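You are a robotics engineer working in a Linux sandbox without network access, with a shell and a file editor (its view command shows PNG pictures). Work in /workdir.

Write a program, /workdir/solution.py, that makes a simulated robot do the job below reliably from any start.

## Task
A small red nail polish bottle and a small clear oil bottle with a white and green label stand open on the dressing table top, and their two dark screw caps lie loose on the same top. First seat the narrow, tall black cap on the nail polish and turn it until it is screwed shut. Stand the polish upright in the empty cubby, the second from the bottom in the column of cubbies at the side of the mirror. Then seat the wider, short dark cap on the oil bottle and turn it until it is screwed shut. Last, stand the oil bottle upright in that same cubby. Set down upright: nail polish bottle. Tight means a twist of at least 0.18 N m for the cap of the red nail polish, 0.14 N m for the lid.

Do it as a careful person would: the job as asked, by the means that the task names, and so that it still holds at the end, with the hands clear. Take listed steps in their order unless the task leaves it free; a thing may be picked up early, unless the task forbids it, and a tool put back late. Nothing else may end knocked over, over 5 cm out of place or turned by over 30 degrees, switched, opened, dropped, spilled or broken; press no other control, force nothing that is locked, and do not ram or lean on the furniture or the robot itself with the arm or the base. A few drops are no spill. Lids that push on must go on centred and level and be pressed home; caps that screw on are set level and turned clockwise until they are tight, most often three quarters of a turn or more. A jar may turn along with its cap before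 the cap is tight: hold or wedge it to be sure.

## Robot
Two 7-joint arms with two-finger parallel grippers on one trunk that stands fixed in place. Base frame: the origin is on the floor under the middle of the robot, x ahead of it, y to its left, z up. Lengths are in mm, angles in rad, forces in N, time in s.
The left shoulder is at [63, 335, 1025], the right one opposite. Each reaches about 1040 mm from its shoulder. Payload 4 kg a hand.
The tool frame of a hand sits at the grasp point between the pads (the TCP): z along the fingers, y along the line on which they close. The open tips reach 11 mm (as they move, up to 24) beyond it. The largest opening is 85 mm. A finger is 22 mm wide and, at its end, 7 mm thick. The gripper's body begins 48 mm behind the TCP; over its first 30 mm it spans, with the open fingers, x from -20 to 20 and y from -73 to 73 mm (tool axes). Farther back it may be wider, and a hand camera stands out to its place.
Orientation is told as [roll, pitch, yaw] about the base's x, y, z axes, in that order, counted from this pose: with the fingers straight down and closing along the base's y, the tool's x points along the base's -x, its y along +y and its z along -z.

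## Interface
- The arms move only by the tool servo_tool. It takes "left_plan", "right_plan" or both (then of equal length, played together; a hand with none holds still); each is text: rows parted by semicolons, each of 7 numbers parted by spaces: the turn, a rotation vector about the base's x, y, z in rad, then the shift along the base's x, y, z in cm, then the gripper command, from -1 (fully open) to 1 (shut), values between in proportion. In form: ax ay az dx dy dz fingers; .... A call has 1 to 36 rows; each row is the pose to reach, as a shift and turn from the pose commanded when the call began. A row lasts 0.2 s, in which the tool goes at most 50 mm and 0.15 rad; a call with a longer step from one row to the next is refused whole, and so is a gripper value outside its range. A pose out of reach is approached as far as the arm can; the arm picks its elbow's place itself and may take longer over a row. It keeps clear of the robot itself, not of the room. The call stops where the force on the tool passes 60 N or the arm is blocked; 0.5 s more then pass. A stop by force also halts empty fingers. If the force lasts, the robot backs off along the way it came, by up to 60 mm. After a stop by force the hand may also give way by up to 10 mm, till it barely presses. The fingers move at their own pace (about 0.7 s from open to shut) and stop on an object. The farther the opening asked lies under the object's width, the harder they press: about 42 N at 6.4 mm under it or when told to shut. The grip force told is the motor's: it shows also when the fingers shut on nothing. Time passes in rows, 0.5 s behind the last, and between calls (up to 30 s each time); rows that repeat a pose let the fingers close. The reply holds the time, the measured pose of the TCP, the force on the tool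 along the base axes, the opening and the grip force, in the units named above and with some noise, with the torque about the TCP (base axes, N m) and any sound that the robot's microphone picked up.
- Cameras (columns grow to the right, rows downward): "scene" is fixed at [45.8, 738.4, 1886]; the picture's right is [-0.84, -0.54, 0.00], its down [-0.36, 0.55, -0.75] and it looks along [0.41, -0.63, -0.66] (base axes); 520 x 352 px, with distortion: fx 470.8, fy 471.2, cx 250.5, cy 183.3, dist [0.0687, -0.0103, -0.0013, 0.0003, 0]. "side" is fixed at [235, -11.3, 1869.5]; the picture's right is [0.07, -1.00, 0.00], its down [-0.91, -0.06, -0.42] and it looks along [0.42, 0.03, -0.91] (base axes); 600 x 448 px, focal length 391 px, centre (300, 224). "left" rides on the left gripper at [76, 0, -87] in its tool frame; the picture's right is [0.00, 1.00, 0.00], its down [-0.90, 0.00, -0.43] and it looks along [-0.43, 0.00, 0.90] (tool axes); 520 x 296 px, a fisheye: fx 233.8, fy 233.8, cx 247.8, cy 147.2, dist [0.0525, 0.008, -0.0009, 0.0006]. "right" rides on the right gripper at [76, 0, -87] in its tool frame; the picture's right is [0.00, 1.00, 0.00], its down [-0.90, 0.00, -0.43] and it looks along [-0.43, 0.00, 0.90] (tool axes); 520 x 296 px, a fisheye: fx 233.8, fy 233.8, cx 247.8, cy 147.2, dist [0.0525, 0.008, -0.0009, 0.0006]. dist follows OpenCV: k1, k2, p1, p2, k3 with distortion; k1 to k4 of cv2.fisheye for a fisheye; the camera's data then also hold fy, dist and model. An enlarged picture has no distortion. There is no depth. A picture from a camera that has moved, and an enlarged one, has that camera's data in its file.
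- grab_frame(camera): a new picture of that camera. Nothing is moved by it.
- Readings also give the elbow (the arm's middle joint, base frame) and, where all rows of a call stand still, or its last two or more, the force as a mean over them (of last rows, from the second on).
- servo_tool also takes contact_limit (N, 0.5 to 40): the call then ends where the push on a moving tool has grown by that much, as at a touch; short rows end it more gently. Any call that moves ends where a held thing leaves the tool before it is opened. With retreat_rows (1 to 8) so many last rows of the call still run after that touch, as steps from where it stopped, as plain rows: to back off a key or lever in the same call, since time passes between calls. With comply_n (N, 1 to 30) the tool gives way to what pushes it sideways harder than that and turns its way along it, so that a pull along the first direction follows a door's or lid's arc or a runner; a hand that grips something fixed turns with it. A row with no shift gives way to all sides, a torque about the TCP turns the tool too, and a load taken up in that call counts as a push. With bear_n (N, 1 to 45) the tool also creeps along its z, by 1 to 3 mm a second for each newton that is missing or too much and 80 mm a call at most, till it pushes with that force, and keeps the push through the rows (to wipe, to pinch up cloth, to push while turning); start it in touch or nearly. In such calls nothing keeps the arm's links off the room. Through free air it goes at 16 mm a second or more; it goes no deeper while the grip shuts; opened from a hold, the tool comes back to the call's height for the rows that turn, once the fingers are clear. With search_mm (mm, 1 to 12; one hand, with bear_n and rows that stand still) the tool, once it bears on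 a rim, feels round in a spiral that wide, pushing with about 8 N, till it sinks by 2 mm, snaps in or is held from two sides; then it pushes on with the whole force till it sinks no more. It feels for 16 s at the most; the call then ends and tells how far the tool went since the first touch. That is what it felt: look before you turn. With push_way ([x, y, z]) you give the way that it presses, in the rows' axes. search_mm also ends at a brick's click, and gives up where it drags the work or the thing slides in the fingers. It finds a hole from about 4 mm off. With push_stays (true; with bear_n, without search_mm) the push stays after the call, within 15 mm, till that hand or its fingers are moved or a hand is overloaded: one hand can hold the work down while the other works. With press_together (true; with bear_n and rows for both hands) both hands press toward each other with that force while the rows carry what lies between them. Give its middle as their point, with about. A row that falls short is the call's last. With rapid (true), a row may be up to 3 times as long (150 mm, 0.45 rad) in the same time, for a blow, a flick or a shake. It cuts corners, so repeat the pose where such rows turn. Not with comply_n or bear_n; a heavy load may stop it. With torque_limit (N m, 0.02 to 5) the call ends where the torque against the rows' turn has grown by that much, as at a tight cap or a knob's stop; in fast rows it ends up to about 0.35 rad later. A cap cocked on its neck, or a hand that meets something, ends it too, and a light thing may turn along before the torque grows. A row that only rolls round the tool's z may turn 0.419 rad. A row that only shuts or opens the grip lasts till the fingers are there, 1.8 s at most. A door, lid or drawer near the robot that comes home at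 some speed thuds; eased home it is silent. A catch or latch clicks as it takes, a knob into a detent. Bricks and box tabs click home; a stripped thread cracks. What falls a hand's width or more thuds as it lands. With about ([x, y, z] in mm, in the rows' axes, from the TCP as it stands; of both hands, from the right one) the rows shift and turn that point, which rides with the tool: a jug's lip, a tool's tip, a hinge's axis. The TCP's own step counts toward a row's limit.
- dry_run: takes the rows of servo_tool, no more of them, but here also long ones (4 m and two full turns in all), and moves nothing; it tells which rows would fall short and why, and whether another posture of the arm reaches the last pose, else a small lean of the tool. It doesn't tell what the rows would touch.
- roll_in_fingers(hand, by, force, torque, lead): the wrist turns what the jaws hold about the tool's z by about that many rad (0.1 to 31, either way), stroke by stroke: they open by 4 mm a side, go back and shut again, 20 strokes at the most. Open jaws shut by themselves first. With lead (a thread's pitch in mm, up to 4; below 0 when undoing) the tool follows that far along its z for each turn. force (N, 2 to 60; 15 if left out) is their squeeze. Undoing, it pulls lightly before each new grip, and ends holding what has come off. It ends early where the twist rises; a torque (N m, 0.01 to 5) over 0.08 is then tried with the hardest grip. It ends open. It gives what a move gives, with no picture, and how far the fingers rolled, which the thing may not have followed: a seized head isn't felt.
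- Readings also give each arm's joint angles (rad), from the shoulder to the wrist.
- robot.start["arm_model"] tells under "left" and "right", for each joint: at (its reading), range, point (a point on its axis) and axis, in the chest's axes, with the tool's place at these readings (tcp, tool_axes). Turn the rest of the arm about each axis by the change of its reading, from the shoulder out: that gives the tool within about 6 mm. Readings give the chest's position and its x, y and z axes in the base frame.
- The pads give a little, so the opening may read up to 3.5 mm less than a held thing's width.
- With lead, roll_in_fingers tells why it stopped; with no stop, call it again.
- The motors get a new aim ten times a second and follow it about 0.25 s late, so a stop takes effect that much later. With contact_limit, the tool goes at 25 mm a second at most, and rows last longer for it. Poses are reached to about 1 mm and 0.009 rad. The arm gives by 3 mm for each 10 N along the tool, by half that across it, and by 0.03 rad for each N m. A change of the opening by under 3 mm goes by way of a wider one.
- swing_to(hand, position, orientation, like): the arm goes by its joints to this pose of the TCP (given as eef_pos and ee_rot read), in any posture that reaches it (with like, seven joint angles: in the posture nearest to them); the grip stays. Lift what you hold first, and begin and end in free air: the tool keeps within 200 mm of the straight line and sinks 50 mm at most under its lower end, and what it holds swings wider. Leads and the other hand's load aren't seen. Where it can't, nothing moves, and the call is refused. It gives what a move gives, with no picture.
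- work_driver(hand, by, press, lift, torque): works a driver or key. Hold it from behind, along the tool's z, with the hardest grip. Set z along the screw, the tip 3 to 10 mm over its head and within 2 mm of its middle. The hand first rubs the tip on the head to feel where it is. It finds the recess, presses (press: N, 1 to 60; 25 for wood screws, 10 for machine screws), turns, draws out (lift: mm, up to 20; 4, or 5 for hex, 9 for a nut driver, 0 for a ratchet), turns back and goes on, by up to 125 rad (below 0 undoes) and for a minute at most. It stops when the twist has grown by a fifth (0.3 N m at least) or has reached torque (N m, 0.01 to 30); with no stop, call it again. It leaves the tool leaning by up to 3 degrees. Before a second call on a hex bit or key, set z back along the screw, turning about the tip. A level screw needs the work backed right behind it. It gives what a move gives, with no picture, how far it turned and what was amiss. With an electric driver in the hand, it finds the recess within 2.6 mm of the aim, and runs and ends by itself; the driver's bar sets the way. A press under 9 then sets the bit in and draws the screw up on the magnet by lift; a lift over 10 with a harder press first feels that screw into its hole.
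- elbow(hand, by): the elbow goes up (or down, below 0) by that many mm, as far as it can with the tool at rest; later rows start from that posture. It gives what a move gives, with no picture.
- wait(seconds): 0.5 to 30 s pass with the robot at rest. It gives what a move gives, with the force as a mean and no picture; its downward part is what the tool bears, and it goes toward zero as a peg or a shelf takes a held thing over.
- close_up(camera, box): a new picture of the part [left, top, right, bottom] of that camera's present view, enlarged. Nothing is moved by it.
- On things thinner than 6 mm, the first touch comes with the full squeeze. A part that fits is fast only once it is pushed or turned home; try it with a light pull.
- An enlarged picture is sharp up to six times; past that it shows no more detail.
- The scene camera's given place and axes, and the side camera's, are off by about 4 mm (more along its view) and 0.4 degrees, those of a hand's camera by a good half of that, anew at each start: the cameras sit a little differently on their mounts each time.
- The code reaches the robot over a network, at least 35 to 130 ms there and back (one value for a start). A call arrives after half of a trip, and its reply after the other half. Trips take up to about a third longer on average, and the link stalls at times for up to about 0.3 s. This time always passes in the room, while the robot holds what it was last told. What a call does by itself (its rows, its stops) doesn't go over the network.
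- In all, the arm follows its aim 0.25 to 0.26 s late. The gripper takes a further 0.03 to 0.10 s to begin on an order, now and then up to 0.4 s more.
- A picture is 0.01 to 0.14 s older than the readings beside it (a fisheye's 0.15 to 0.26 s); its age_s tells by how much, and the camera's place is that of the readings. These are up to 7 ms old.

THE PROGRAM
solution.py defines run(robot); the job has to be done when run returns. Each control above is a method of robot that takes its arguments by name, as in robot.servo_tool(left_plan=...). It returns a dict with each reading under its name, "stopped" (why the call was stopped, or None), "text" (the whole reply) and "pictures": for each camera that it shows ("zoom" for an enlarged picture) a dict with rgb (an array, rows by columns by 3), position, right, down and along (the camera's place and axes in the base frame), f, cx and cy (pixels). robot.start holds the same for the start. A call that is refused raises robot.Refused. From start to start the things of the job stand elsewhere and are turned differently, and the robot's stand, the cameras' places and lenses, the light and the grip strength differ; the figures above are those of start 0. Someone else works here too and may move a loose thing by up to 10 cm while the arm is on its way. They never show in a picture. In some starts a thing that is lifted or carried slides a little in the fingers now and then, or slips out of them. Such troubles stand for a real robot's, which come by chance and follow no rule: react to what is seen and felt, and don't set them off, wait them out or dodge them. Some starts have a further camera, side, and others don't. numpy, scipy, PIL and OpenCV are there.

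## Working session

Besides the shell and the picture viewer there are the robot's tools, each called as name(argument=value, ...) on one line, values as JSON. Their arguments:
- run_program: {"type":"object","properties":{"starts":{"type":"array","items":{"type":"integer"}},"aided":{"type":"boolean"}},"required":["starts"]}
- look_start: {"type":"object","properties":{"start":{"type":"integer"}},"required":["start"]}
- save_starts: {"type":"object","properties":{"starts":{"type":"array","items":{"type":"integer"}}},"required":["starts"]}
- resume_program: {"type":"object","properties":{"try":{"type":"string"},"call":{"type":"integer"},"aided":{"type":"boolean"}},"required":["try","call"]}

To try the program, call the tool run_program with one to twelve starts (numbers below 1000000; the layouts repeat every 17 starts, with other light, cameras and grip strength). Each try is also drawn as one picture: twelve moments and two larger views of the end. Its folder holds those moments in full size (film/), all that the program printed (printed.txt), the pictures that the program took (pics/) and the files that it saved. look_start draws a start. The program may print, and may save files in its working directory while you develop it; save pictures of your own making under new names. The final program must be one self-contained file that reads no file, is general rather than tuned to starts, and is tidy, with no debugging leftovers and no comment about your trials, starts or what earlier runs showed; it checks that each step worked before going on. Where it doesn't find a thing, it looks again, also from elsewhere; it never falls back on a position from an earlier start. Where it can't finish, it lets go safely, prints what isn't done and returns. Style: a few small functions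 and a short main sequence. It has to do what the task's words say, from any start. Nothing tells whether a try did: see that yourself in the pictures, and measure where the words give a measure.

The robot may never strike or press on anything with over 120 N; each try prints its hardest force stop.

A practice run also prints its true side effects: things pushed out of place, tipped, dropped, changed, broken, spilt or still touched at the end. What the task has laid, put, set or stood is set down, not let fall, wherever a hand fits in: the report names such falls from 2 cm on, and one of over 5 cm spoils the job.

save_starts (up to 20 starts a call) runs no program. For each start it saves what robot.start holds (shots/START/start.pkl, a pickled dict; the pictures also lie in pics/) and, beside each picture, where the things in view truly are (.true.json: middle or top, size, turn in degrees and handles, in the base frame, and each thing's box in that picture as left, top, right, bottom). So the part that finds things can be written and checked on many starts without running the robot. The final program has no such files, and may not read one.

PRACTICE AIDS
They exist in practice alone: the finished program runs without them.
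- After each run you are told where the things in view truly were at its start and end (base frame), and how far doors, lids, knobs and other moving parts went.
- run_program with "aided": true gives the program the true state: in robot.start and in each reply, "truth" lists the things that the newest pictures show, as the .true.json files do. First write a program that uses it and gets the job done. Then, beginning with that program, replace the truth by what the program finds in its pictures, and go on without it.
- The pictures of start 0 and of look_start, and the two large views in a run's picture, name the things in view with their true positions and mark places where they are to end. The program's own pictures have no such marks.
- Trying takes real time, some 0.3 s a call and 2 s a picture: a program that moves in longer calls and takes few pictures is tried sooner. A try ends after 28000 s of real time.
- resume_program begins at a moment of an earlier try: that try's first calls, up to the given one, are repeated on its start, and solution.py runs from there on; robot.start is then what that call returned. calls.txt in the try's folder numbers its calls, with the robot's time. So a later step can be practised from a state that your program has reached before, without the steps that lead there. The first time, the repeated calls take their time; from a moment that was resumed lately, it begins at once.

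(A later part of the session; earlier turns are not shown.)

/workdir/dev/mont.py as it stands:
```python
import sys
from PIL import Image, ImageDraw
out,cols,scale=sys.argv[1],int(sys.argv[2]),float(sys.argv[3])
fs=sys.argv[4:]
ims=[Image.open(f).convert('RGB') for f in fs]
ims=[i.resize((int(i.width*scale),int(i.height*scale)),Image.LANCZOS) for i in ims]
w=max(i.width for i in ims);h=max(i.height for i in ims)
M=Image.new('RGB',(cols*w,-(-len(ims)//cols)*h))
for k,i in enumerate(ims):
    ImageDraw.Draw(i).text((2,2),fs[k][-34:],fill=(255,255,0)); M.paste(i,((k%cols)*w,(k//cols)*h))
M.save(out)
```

run_program(starts=[1,8], aided=true)

```text
start 1: the program ran to its end; ended at 41 s after 17 calls; force stops 0; side effects: none; picture: runs/012_start1/film.png
truly, at the start (base frame, mm): nail polish bottle middle [877.0, 109.0, 769.0], turned 105.0 degrees; second hutch cubby top [805.0, -212.0, 1078.0], turned -135.0 degrees; oil dropper bottle middle [818.0, -83.0, 790.0], turned -3.0 degrees
truly, at the end (base frame, mm): nail polish bottle middle [877.0, 109.0, 769.0], turned 105.0 degrees; second hutch cubby top [805.0, -212.0, 1078.0], turned -135.0 degrees; oil dropper bottle middle [818.0, -83.0, 790.0], turned -3.0 degrees
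0.38581020227558566 [ 796.92199621 -211.36460436  -44.75305811]
left parked 10.7 [-0.166 -0.293  0.037  1.948  0.014  1.445  0.   ]
right parked 18.9 [-0.183 -0.29   0.031  1.943  0.009  1.449  0.01 ]
left [-0.55  0.45  0.    1.65 -1.1   1.14  1.76] [-0.557  0.459 -0.002  1.637 -1.089  1.148  1.749] 25.6 [-543.47230001  296.60234565 1067.9       ]
right [ 0.68 -0.26  0.    1.87  0.36  1.13 -1.27] [ 0.621 -0.264 -0.019  1.869  0.342  1.117 -1.227] 36.9 [-299.85442059 -290.00820559 1153.4       ]

start 8: the program ran to its end; ended at 41 s after 20 calls; force stops 0; side effects: none; picture: runs/012_start8/film.png
truly, at the start (base frame, mm): nail polish bottle middle [447.0, -366.0, 769.0], turned -50.0 degrees; second hutch cubby top [522.0, -636.0, 1078.0], turned -135.0 degrees; oil dropper bottle middle [517.0, -281.0, 790.0], turned 177.0 degrees; lotion cap middle [542.0, -559.0, 1024.0], turned -95.0 degrees; shampoo cap middle [612.0, -518.0, 1048.0], turned -75.0 degrees; hair spray can middle [495.0, -693.0, 1377.0], turned -135.0 degrees; body lotion bottle middle [542.0, -559.0, 965.0], turned -95.0 degrees; water spray pump middle [668.0, -467.0, 1045.0], slid to -0.0 (shut 0.0, open 5.0); conditioner cap middle [649.0, -554.0, 1048.0], turned -75.0 degrees; shampoo bottle middle [612.0, -518.0, 975.0], turned -75.0 degrees; hand cream tube middle [497.0, -638.0, 977.0], turned -115.0 degrees; perfume cap middle [605.0, -472.0, 928.0], turned -135.0 degrees; lid middle [495.0, -693.0, 1444.0], turned -135.0 degrees
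truly, at the end (base frame, mm): nail polish bottle middle [447.0, -366.0, 769.0], turned -50.0 degrees; second hutch cubby top [522.0, -636.0, 1078.0], turned -135.0 degrees; oil dropper bottle middle [517.0, -281.0, 790.0], turned 177.0 degrees; lid middle [318.0, -431.0, 759.0], turned -135.0 degrees; lotion cap middle [542.0, -559.0, 1024.0], turned -95.0 degrees; body lotion bottle middle [542.0, -559.0, 965.0], turned -95.0 degrees; hand cream tube middle [497.0, -638.0, 977.0], turned -115.0 degrees; shampoo cap middle [612.0, -518.0, 1048.0], turned -75.0 degrees; perfume cap middle [605.0, -472.0, 928.0], turned -135.0 degrees; tube cap middle [497.0, -638.0, 913.0], turned -115.0 degrees; shampoo bottle middle [612.0, -518.0, 975.0], turned -75.0 degrees; miniature perfume bottle middle [605.0, -472.0, 916.0], turned -135.0 degrees; cap of the red nail polish middle [481.0, -254.0, 764.0], turned -135.0 degrees; blue lid middle [630.0, -470.0, 925.0], turned -135.0 degrees; water spray pump middle [668.0, -467.0, 1045.0], slid to -0.0 (shut 0.0, open 5.0); eye gel pot middle [630.0, -470.0, 916.0], turned -135.0 degrees
truly, parts that move: water spray pump slides from 0 (shut) to 5 (open) mm: -0 at the start, -0 to -0 on the way, -0 at the end; white roller drum turns from 0 (shut) to 360 (open) degrees: -1.6 at the start, -1.6 to -1.6 on the way, -1.6 at the end
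0.42628209711743603 [ 522.38731682 -634.60886308  -44.3791198 ]
left parked 11.3 [-0.202 -0.314  0.002  1.958  0.     1.456  0.009]
right parked 20.9 [-0.192 -0.286  0.002  1.941  0.003  1.447 -0.003]
left [ 0.81 -0.08  0.    1.9   0.3   0.52 -0.19] [ 0.81  -0.079 -0.014  1.899  0.311  0.536 -0.209] 25.4 [-511.15330796  388.82889551 1155.3       ]
right [0.77 0.01 0.   1.91 0.5  1.02 1.46] [ 0.49   0.026 -0.272  1.894  0.506  1.023  1.454] 35.7 [-404.01201704  265.61402717 1064.9       ]
```

```bash
cd /workdir; ls runs/012_start1/pics; cat runs/012_start8/calls.txt | cut -c1-250; python3 dev/mont.py /tmp/m.png 4 0.75 $(ls runs/012_start1/pics/*.png | grep -v 000_) $(ls runs/012_start8/pics/*.png | grep -v 000_)
```

```text
000_left.json
000_left.png
000_right.json
000_right.png
000_scene.json
000_scene.png
000_side.json
000_side.png
009_left.json
009_left.png
010_zoom.json
010_zoom.png
011_zoom.json
011_zoom.png
012_zoom.json
012_zoom.png
017_right.json
017_right.png
018_zoom.json
018_zoom.png
019_zoom.json
019_zoom.png
020_zoom.json
020_zoom.png
1 6.7 s swing_to
2 11.3 s swing_to
3 14.5 s swing_to
4 17.7 s swing_to
5 20.9 s swing_to
6 23.2 s swing_to
7 25.4 s swing_to
8 25.4 s grab_frame
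9 25.5 s close_up
10 25.5 s close_up
11 25.6 s close_up
12 27.8 s swing_to
13 29.8 s swing_to
14 32.8 s swing_to
15 35.7 s swing_to
16 35.8 s grab_frame
17 35.8 s close_up
18 35.9 s close_up
19 35.9 s close_up
20 40.9 s swing_to
```

View /tmp/m.png

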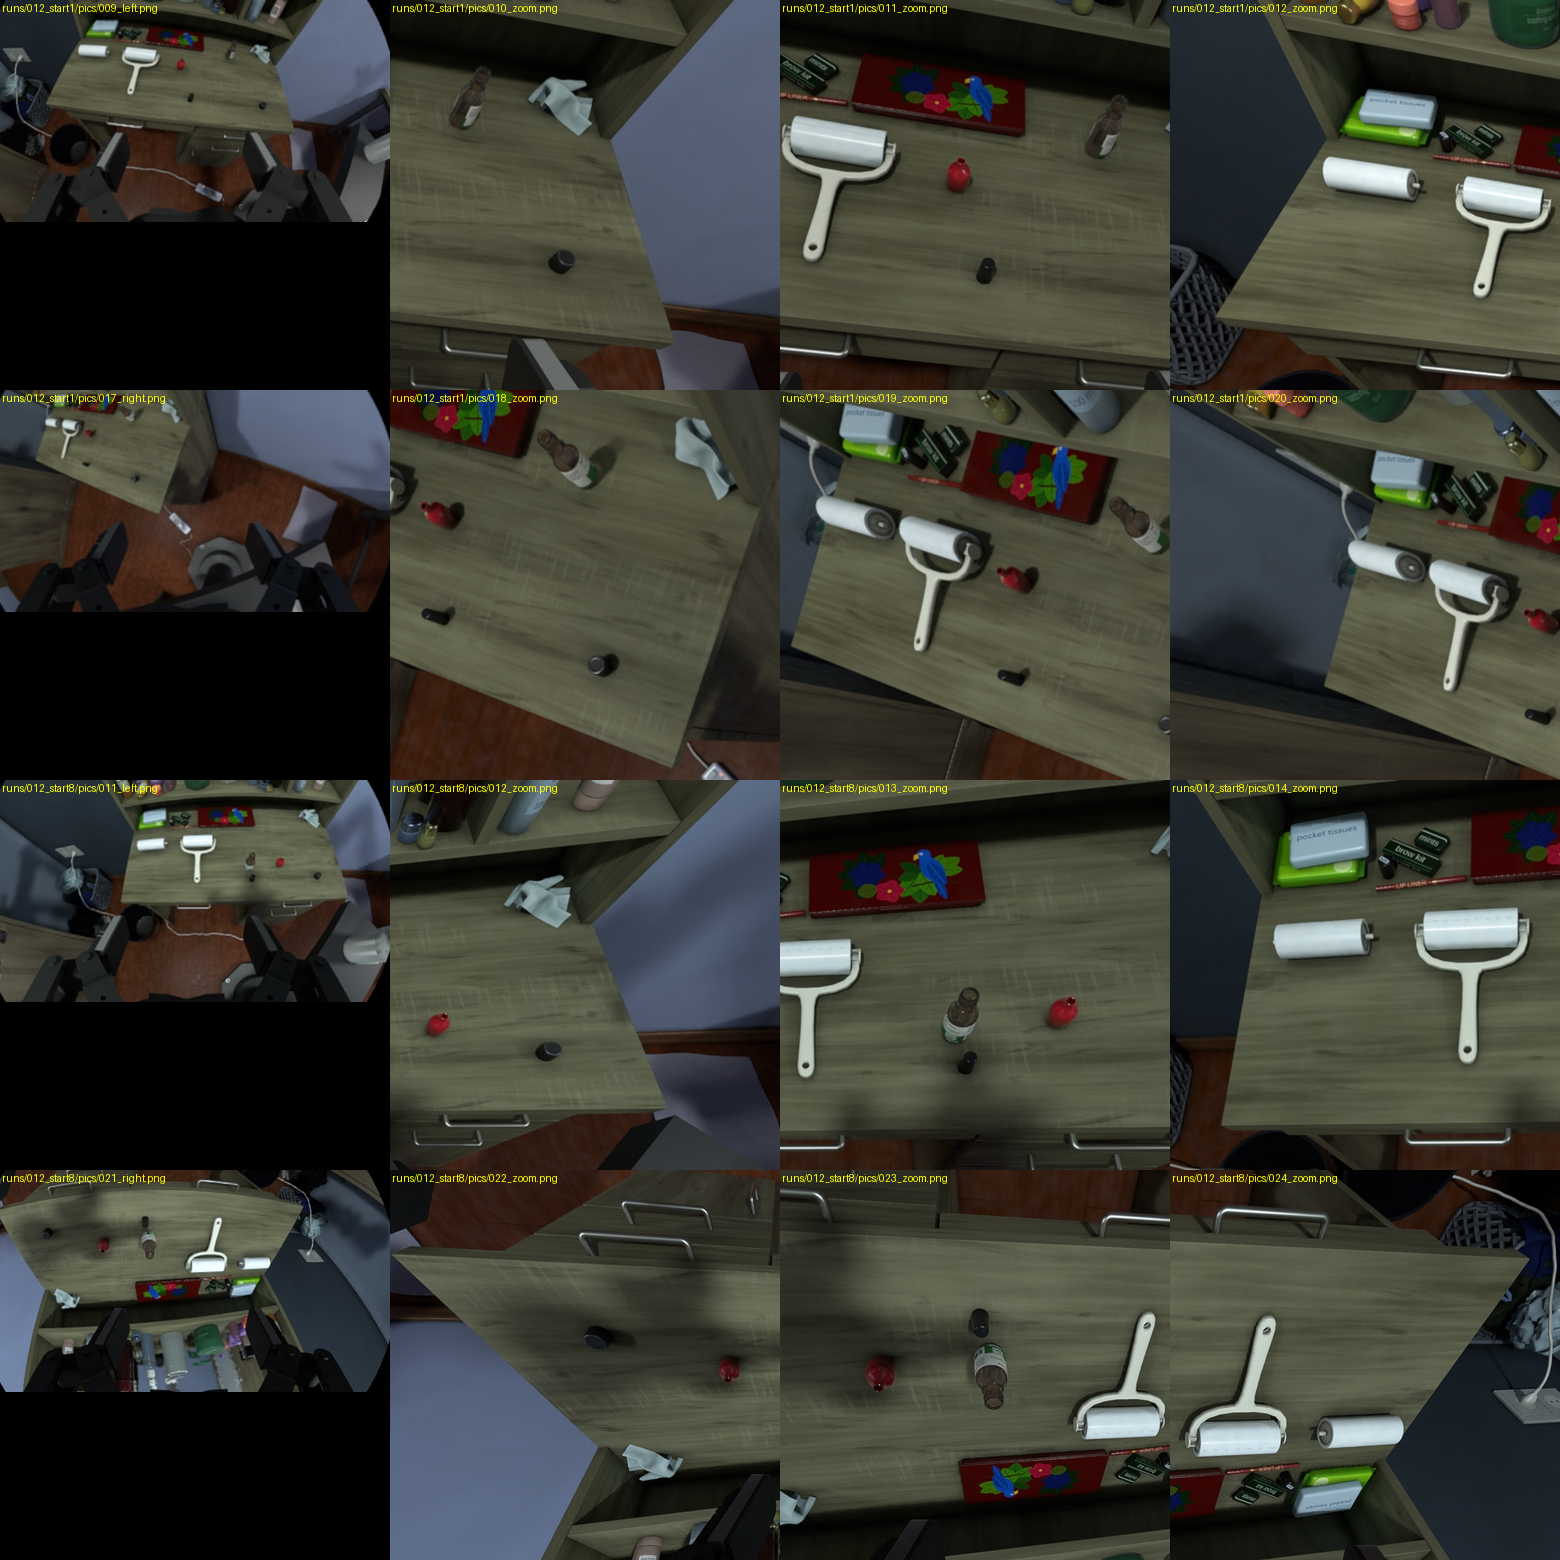

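run_program(starts=[0,2,3,4,5,6,7,9,10,11,12,13], aided=true)

```text
start 0: the program ran to its end; ended at 43 s after 17 calls; force stops 0; side effects: none; picture: runs/013_start0/film.png
truly, at the start (base frame, mm): nail polish bottle middle [531.0, 66.0, 769.0], turned -34.0 degrees; second hutch cubby top [819.0, -81.0, 1078.0], turned -90.0 degrees; oil dropper bottle middle [475.0, 166.0, 790.0], turned -129.0 degrees
truly, at the end (base frame, mm): nail polish bottle middle [531.0, 66.0, 769.0], turned -34.0 degrees; second hutch cubby top [819.0, -81.0, 1078.0], turned -90.0 degrees; oil dropper bottle middle [475.0, 166.0, 790.0], turned -129.0 degrees
truly, parts that move: water spray pump slides from 0 (shut) to 5 (open) mm: -0 at the start, -0 to -0 on the way, -0 at the end
0.4666787244344449 [ 8.18689770e+02 -8.10118728e+01  6.54646766e-02]
left parked 10.3 [-0.195 -0.288  0.017  1.943  0.007  1.449  0.014]
right parked 18.4 [-0.204 -0.291  0.016  1.944  0.003  1.445  0.023]
left [ 0.78 -0.01  0.    1.68  0.24  1.28  2.12] [ 0.614 -0.01  -0.141  1.689  0.241  1.264  2.14 ] 26.3 [-443.05101178  209.21822793 1116.4       ]
right [-0.49  0.37  0.    1.34 -0.95  1.57  0.32] [-0.494  0.384  0.007  1.316 -0.948  1.583  0.325] 38.0 [-249.66335423 -239.30302453 1195.1       ]

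start 2: the program ran to its end; ended at 38 s after 17 calls; force stops 0; side effects: none; picture: runs/013_start2/film.png
truly, at the start (base frame, mm): nail polish bottle middle [641.0, -122.0, 769.0], turned 147.0 degrees; second hutch cubby top [734.0, -212.0, 1078.0], turned -135.0 degrees; oil dropper bottle middle [745.0, 6.0, 790.0], turned 164.0 degrees; hair spray can middle [707.0, -269.0, 1377.0], turned -135.0 degrees; lid middle [707.0, -269.0, 1444.0], turned -135.0 degrees
truly, at the end (base frame, mm): nail polish bottle middle [641.0, -122.0, 769.0], turned 147.0 degrees; second hutch cubby top [734.0, -212.0, 1078.0], turned -135.0 degrees; oil dropper bottle middle [745.0, 6.0, 790.0], turned 164.0 degrees
0.4486304004245549 [ 736.36130294 -215.03510923  -44.96110599]
left parked 10.9 [-0.168 -0.29   0.042  1.943  0.012  1.452  0.009]
right parked 19.2 [-0.222 -0.291  0.005  1.944  0.     1.445  0.03 ]
left [ 0.36 -0.2   0.    2.22 -0.47  0.5   0.64] [ 0.319 -0.202 -0.003  2.218 -0.503  0.51   0.691] 23.8 [-485.20544498   12.96806389 1065.3       ]
right [ 0.03 -0.27  0.    1.88 -0.44  0.69 -1.14] [ 0.007 -0.264  0.003  1.878 -0.461  0.705 -1.105] 33.2 [-156.39672737 -189.48772689 1228.3       ]

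start 3: the program ran to its end; ended at 44 s after 18 calls; force stops 0; side effects: none; picture: runs/013_start3/film.png
truly, at the start (base frame, mm): nail polish bottle middle [804.0, 90.0, 769.0], turned 14.0 degrees; second hutch cubby top [805.0, -212.0, 1078.0], turned -135.0 degrees; oil dropper bottle middle [675.0, 45.0, 790.0], turned 121.0 degrees
truly, at the end (base frame, mm): nail polish bottle middle [804.0, 90.0, 769.0], turned 14.0 degrees; second hutch cubby top [805.0, -212.0, 1078.0], turned -135.0 degrees; oil dropper bottle middle [675.0, 45.0, 790.0], turned 121.0 degrees
0.43537599409459826 [ 803.38835644 -213.452635    -44.52143537]
left parked 11.3 [-0.176 -0.29   0.031  1.944  0.01   1.449  0.007]
right parked 20.2 [-0.209 -0.286  0.012  1.943  0.003  1.447  0.016]
left [-0.55  0.45  0.    1.65 -1.1   1.14  1.76] [-0.564  0.461 -0.01   1.635 -1.089  1.148  1.751] 27.1 [-548.13062415  295.8205666  1069.        ]
right [ 0.68 -0.26  0.    1.87  0.36  1.13 -1.27] [ 0.625 -0.262 -0.01   1.868  0.333  1.119 -1.22 ] 38.7 [-307.16543788 -291.34342157 1153.2       ]

start 4: the program ran to its end; ended at 36 s after 17 calls; force stops 0; side effects: none; picture: runs/013_start4/film.png
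truly, at the start (base frame, mm): nail polish bottle middle [816.0, 57.0, 769.0], turned -131.0 degrees; second hutch cubby top [734.0, -212.0, 1078.0], turned -135.0 degrees; oil dropper bottle middle [574.0, -141.0, 790.0], turned -148.0 degrees; hair spray can middle [707.0, -269.0, 1377.0], turned -135.0 degrees; lid middle [707.0, -269.0, 1444.0], turned -135.0 degrees
truly, at the end (base frame, mm): nail polish bottle middle [816.0, 57.0, 769.0], turned -131.0 degrees; second hutch cubby top [734.0, -212.0, 1078.0], turned -135.0 degrees; oil dropper bottle middle [574.0, -141.0, 790.0], turned -148.0 degrees
0.4426639060579132 [ 735.55910643 -213.21629155  -44.72479748]
left parked 10.7 [-0.194 -0.291  0.023  1.946  0.007  1.445  0.019]
right parked 19.0 [-0.19  -0.293  0.028  1.944  0.005  1.449  0.019]
left [ 0.36 -0.2   0.    2.22 -0.47  0.5   0.64] [ 0.337 -0.197  0.01   2.215 -0.496  0.513  0.682] 23.4 [-482.59019277   14.37938069 1065.3       ]
right [ 0.03 -0.27  0.    1.88 -0.44  0.69 -1.14] [ 0.016 -0.264  0.014  1.878 -0.463  0.703 -1.101] 32.0 [-154.40883885 -189.78537861 1229.3       ]

start 5: the program ran to its end; ended at 49 s after 19 calls; force stops 0; side effects: none; picture: runs/013_start5/film.png
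truly, at the start (base frame, mm): nail polish bottle middle [479.0, 20.0, 769.0], turned -15.0 degrees; second hutch cubby top [769.0, -181.0, 1078.0], turned -90.0 degrees; oil dropper bottle middle [483.0, -239.0, 790.0], turned 49.0 degrees; water spray pump middle [753.0, 42.0, 1045.0], slid to -0.0 (shut 0.0, open 5.0); shampoo cap middle [749.0, -34.0, 1048.0], turned -30.0 degrees; lotion cap middle [728.0, -112.0, 1024.0], turned -50.0 degrees
truly, at the end (base frame, mm): nail polish bottle middle [479.0, 20.0, 769.0], turned -15.0 degrees; second hutch cubby top [769.0, -181.0, 1078.0], turned -90.0 degrees; oil dropper bottle middle [483.0, -239.0, 790.0], turned 49.0 degrees; lid middle [480.0, -180.0, 759.0], turned -90.0 degrees
truly, parts that move: water spray pump slides from 0 (shut) to 5 (open) mm: -0 at the start, -0 to -0 on the way, -0 at the end; scent pump slides from 0 (shut) to 2 (open) mm: -0 at the start, -0 to -0 on the way, -0 at the end; white roller drum turns from 0 (shut) to 360 (open) degrees: -1.6 at the start, -1.6 to -1.6 on the way, -1.6 at the end; bare refill drum turns from 0 (shut) to 360 (open) degrees: 0 at the start, 0 to 0 on the way, 0 at the end; serum pump slides from 0 (shut) to 7 (open) mm: -0 at the start, -0 to -0 on the way, -0 at the end
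0.4289877842490019 [ 7.66945470e+02 -1.80584049e+02  1.62631406e-01]
left parked 10.5 [-0.164 -0.288  0.038  1.941  0.01   1.447 -0.002]
right parked 19.4 [-0.164 -0.288  0.035  1.944  0.007  1.443  0.   ]
left [ 0.78 -0.01  0.    1.68  0.24  1.28  2.12] [ 0.55   0.    -0.202  1.677  0.237  1.271  2.143] 27.2 [-388.97282416  307.98936933 1116.9       ]
right [ 1.05 -0.05  0.    1.95  0.44  0.85  1.87] [ 0.972 -0.04  -0.047  1.939  0.421  0.843  1.899] 41.4 [-414.0217678   149.85983248 1078.        ]

start 6: the program ran to its end; ended at 42 s after 20 calls; force stops 0; side effects: none; picture: runs/013_start6/film.png
truly, at the start (base frame, mm): nail polish bottle middle [595.0, 102.0, 769.0], turned -144.0 degrees; second hutch cubby top [734.0, -141.0, 1078.0], turned -135.0 degrees; oil dropper bottle middle [537.0, 141.0, 790.0], turned -72.0 degrees; hair spray can middle [707.0, -198.0, 1377.0], turned -135.0 degrees; lid middle [707.0, -198.0, 1444.0], turned -135.0 degrees
truly, at the end (base frame, mm): nail polish bottle middle [595.0, 102.0, 769.0], turned -144.0 degrees; second hutch cubby top [734.0, -141.0, 1078.0], turned -135.0 degrees; oil dropper bottle middle [537.0, 141.0, 790.0], turned -72.0 degrees
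0.4239495653546851 [ 728.82748859 -143.51703318  -44.86467285]
left parked 11.0 [-0.173 -0.288  0.024  1.941  0.002  1.447 -0.002]
right parked 19.8 [-0.188 -0.29   0.026  1.943  0.005  1.45   0.016]
left [ 0.73 -0.22  0.    2.29  0.62  0.48 -0.6 ] [ 0.689 -0.206 -0.01   2.276  0.588  0.464 -0.56 ] 24.4 [-437.94227767  -29.23726808 1053.1       ]
right [ 0.97 -0.23  0.    1.69  0.45  1.33 -1.45] [ 0.949 -0.23   0.003  1.686  0.445  1.321 -1.422] 35.4 [-267.30718333 -264.61253139 1210.2       ]

start 7: the program ran to its end; ended at 44 s after 14 calls; force stops 0; side effects: none; picture: runs/013_start7/film.png
truly, at the start (base frame, mm): nail polish bottle middle [738.0, -76.0, 769.0], turned 168.0 degrees; second hutch cubby top [734.0, -212.0, 1078.0], turned -135.0 degrees; oil dropper bottle middle [604.0, 116.0, 790.0], turned -20.0 degrees; hair spray can middle [707.0, -269.0, 1377.0], turned -135.0 degrees; lid middle [707.0, -269.0, 1444.0], turned -135.0 degrees
truly, at the end (base frame, mm): nail polish bottle middle [738.0, -76.0, 769.0], turned 168.0 degrees; second hutch cubby top [734.0, -212.0, 1078.0], turned -135.0 degrees; oil dropper bottle middle [604.0, 116.0, 790.0], turned -20.0 degrees
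0.4170254573063813 [ 735.23129943 -210.4180528   -44.40948587]
left parked 10.1 [-0.209 -0.29   0.01   1.943  0.003  1.449  0.021]
right parked 18.2 [-0.202 -0.291  0.014  1.944  0.005  1.445  0.019]
left [ 0.41  0.07  0.    1.65 -0.18  1.05 -2.54] [ 0.387  0.068 -0.003  1.648 -0.194  1.059 -2.513] 26.4 [-421.84924057   34.03860254 1115.4       ]
right [ 0.03 -0.27  0.    1.88 -0.44  0.69 -1.14] [-0.009 -0.265 -0.003  1.881 -0.478  0.703 -1.087] 39.2 [-153.89131846 -190.34221656 1228.6       ]

start 9: the program ran to its end; ended at 48 s after 18 calls; force stops 0; side effects: none; picture: runs/013_start9/film.png
truly, at the start (base frame, mm): nail polish bottle middle [487.0, 15.0, 769.0], turned -125.0 degrees; second hutch cubby top [769.0, -131.0, 1078.0], turned -90.0 degrees; oil dropper bottle middle [555.0, -5.0, 790.0], turned -108.0 degrees; water spray pump middle [753.0, 92.0, 1045.0], slid to -0.0 (shut 0.0, open 5.0)
truly, at the end (base frame, mm): nail polish bottle middle [487.0, 15.0, 769.0], turned -125.0 degrees; second hutch cubby top [769.0, -131.0, 1078.0], turned -90.0 degrees; oil dropper bottle middle [555.0, -5.0, 790.0], turned -108.0 degrees; white lint roller middle [540.0, 285.0, 764.0], turned -92.0 degrees
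truly, parts that move: water spray pump slides from 0 (shut) to 5 (open) mm: -0 at the start, -0 to -0 on the way, -0 at the end; scent pump slides from 0 (shut) to 2 (open) mm: -0 at the start, -0 to -0 on the way, -0 at the end; white roller drum turns from 0 (shut) to 360 (open) degrees: -1.6 at the start, -1.6 to -1.6 on the way, -1.6 at the end
0.4267230605661689 [ 7.63976409e+02 -1.28366500e+02  2.66111341e-01]
left parked 10.6 [-0.185 -0.291  0.03   1.944  0.007  1.447  0.014]
right parked 18.9 [-0.201 -0.291  0.016  1.944  0.005  1.447  0.017]
left [ 0.78 -0.01  0.    1.68  0.24  1.28  2.12] [ 0.539 -0.003 -0.215  1.679  0.239  1.274  2.145] 26.7 [-386.98477817  257.46662919 1117.2       ]
right [ 1.05 -0.05  0.    1.95  0.44  0.85  1.87] [ 0.923 -0.052 -0.094  1.953  0.419  0.836  1.904] 41.0 [-414.04201284   94.49053876 1077.4       ]

start 10: the program ran to its end; ended at 42 s after 18 calls; force stops 0; side effects: none; picture: runs/013_start10/film.png
truly, at the start (base frame, mm): nail polish bottle middle [902.0, 204.0, 769.0], turned 34.0 degrees; second hutch cubby top [805.0, -141.0, 1078.0], turned -135.0 degrees; oil dropper bottle middle [521.0, 62.0, 790.0], turned -179.0 degrees; hair spray can middle [778.0, -198.0, 1377.0], turned -135.0 degrees
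truly, at the end (base frame, mm): nail polish bottle middle [902.0, 204.0, 769.0], turned 34.0 degrees; second hutch cubby top [805.0, -141.0, 1078.0], turned -135.0 degrees; oil dropper bottle middle [521.0, 62.0, 790.0], turned -179.0 degrees
0.4053587397828106 [ 802.10984848 -141.70718012  -44.82275863]
left parked 10.1 [-0.209 -0.29   0.017  1.941  0.002  1.452  0.026]
right parked 18.9 [-0.197 -0.29   0.016  1.943  0.007  1.447  0.012]
left [-0.6   0.6   0.    1.39 -0.89  1.02  1.64] [-0.618  0.616 -0.017  1.36  -0.874  1.033  1.63 ] 24.5 [-544.46377248  373.19806794 1027.        ]
right [-0.07 -0.14  0.    1.98 -1.24  0.88  0.14] [-0.061 -0.134  0.024  1.977 -1.241  0.894  0.152] 36.7 [-223.77491716 -216.46318064 1230.9       ]

start 11: the program ran to its end; ended at 42 s after 19 calls; force stops 0; side effects: none; picture: runs/013_start11/film.png
truly, at the start (base frame, mm): nail polish bottle middle [549.0, 163.0, 769.0], turned 152.0 degrees; second hutch cubby top [869.0, -131.0, 1078.0], turned -90.0 degrees; oil dropper bottle middle [551.0, -45.0, 790.0], turned 122.0 degrees
truly, at the end (base frame, mm): nail polish bottle middle [549.0, 163.0, 769.0], turned 152.0 degrees; second hutch cubby top [869.0, -131.0, 1078.0], turned -90.0 degrees; oil dropper bottle middle [551.0, -45.0, 790.0], turned 122.0 degrees
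truly, parts that move: white roller drum turns from 0 (shut) to 360 (open) degrees: -1.6 at the start, -1.6 to -1.6 on the way, -1.6 at the end; water spray pump slides from 0 (shut) to 5 (open) mm: -0 at the start, -0 to -0 on the way, -0 at the end
0.44881183038306444 [ 870.86626934 -127.31795457    0.97905903]
left parked 10.4 [-0.173 -0.295  0.037  1.946  0.01   1.447  0.007]
right parked 18.6 [-0.188 -0.293  0.023  1.946  0.01   1.445  0.01 ]
left [ 0.87 -0.01  0.    2.12  0.77  0.76  1.87] [ 0.721 -0.014 -0.124  2.114  0.757  0.749  1.902] 25.7 [-445.3483013   274.06762047 1039.5       ]
right [-0.49  0.37  0.    1.34 -0.95  1.57  0.32] [-0.497  0.382  0.003  1.321 -0.948  1.58   0.328] 37.6 [-305.22991538 -188.39409463 1195.2       ]

start 12: the program ran to its end; ended at 46 s after 15 calls; force stops 0; side effects: none; picture: runs/013_start12/film.png
truly, at the start (base frame, mm): nail polish bottle middle [473.0, -1.0, 769.0], turned -89.0 degrees; second hutch cubby top [663.0, -141.0, 1078.0], turned -135.0 degrees; oil dropper bottle middle [740.0, 134.0, 790.0], turned -71.0 degrees; hair spray can middle [636.0, -198.0, 1377.0], turned -135.0 degrees; lid middle [636.0, -198.0, 1444.0], turned -135.0 degrees; lotion cap middle [683.0, -64.0, 1024.0], turned -95.0 degrees; hand cream tube middle [638.0, -143.0, 977.0], turned -115.0 degrees; body lotion bottle middle [683.0, -64.0, 965.0], turned -95.0 degrees; tube cap middle [638.0, -143.0, 913.0], turned -115.0 degrees; jar candle middle [665.0, -141.0, 1575.0], turned -135.0 degrees; shampoo cap middle [753.0, -23.0, 1048.0], turned -75.0 degrees
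truly, at the end (base frame, mm): nail polish bottle middle [473.0, -1.0, 769.0], turned -89.0 degrees; second hutch cubby top [663.0, -141.0, 1078.0], turned -135.0 degrees; oil dropper bottle middle [740.0, 134.0, 790.0], turned -71.0 degrees
truly, parts that move: water spray pump slides from 0 (shut) to 5 (open) mm: -0 at the start, -0 to -0 on the way, -0 at the end
0.43602778504004613 [ 658.81724337 -144.83257891  -44.86485168]
left parked 10.3 [-0.22  -0.288  0.005  1.943  0.002  1.45   0.026]
right parked 18.9 [-0.183 -0.291  0.023  1.944  0.009  1.447  0.005]
left [ 0.2   0.22  0.    1.59 -0.17  1.13 -2.52] [ 0.225  0.222  0.051  1.592 -0.187  1.138 -2.494] 27.1 [-352.57394435  130.80907887 1060.        ]
right [ 0.31 -0.05  0.    1.54 -0.18  1.46 -1.49] [ 0.133 -0.045 -0.145  1.529 -0.192  1.466 -1.457] 40.4 [-175.91124776 -217.50513507 1173.9       ]

start 13: the program ran to its end; ended at 41 s after 16 calls; force stops 0; side effects: none; picture: runs/013_start13/film.png
truly, at the start (base frame, mm): nail polish bottle middle [670.0, 25.0, 769.0], turned 114.0 degrees; second hutch cubby top [734.0, -212.0, 1078.0], turned -135.0 degrees; oil dropper bottle middle [471.0, -41.0, 790.0], turned 20.0 degrees; hair spray can middle [707.0, -269.0, 1377.0], turned -135.0 degrees; lid middle [707.0, -269.0, 1444.0], turned -135.0 degrees
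truly, at the end (base frame, mm): nail polish bottle middle [670.0, 25.0, 769.0], turned 114.0 degrees; second hutch cubby top [734.0, -212.0, 1078.0], turned -135.0 degrees; oil dropper bottle middle [471.0, -41.0, 790.0], turned 20.0 degrees
0.37792296776791584 [ 729.37547982 -213.56555043  -44.66849955]
left parked 9.9 [-0.204 -0.291  0.01   1.944  0.007  1.447  0.016]
right parked 18.0 [-0.178 -0.291  0.033  1.946  0.01   1.447  0.007]
left [-0.35  0.35  0.    2.04 -1.2   1.01  1.95] [-0.367  0.361 -0.007  2.03  -1.183  1.016  1.948] 25.3 [-468.44905784  179.0587325  1002.        ]
right [ 0.03 -0.27  0.    1.88 -0.44  0.69 -1.14] [ 0.002 -0.264  0.003  1.874 -0.466  0.712 -1.096] 37.0 [-150.93844109 -185.10591193 1228.9       ]
```

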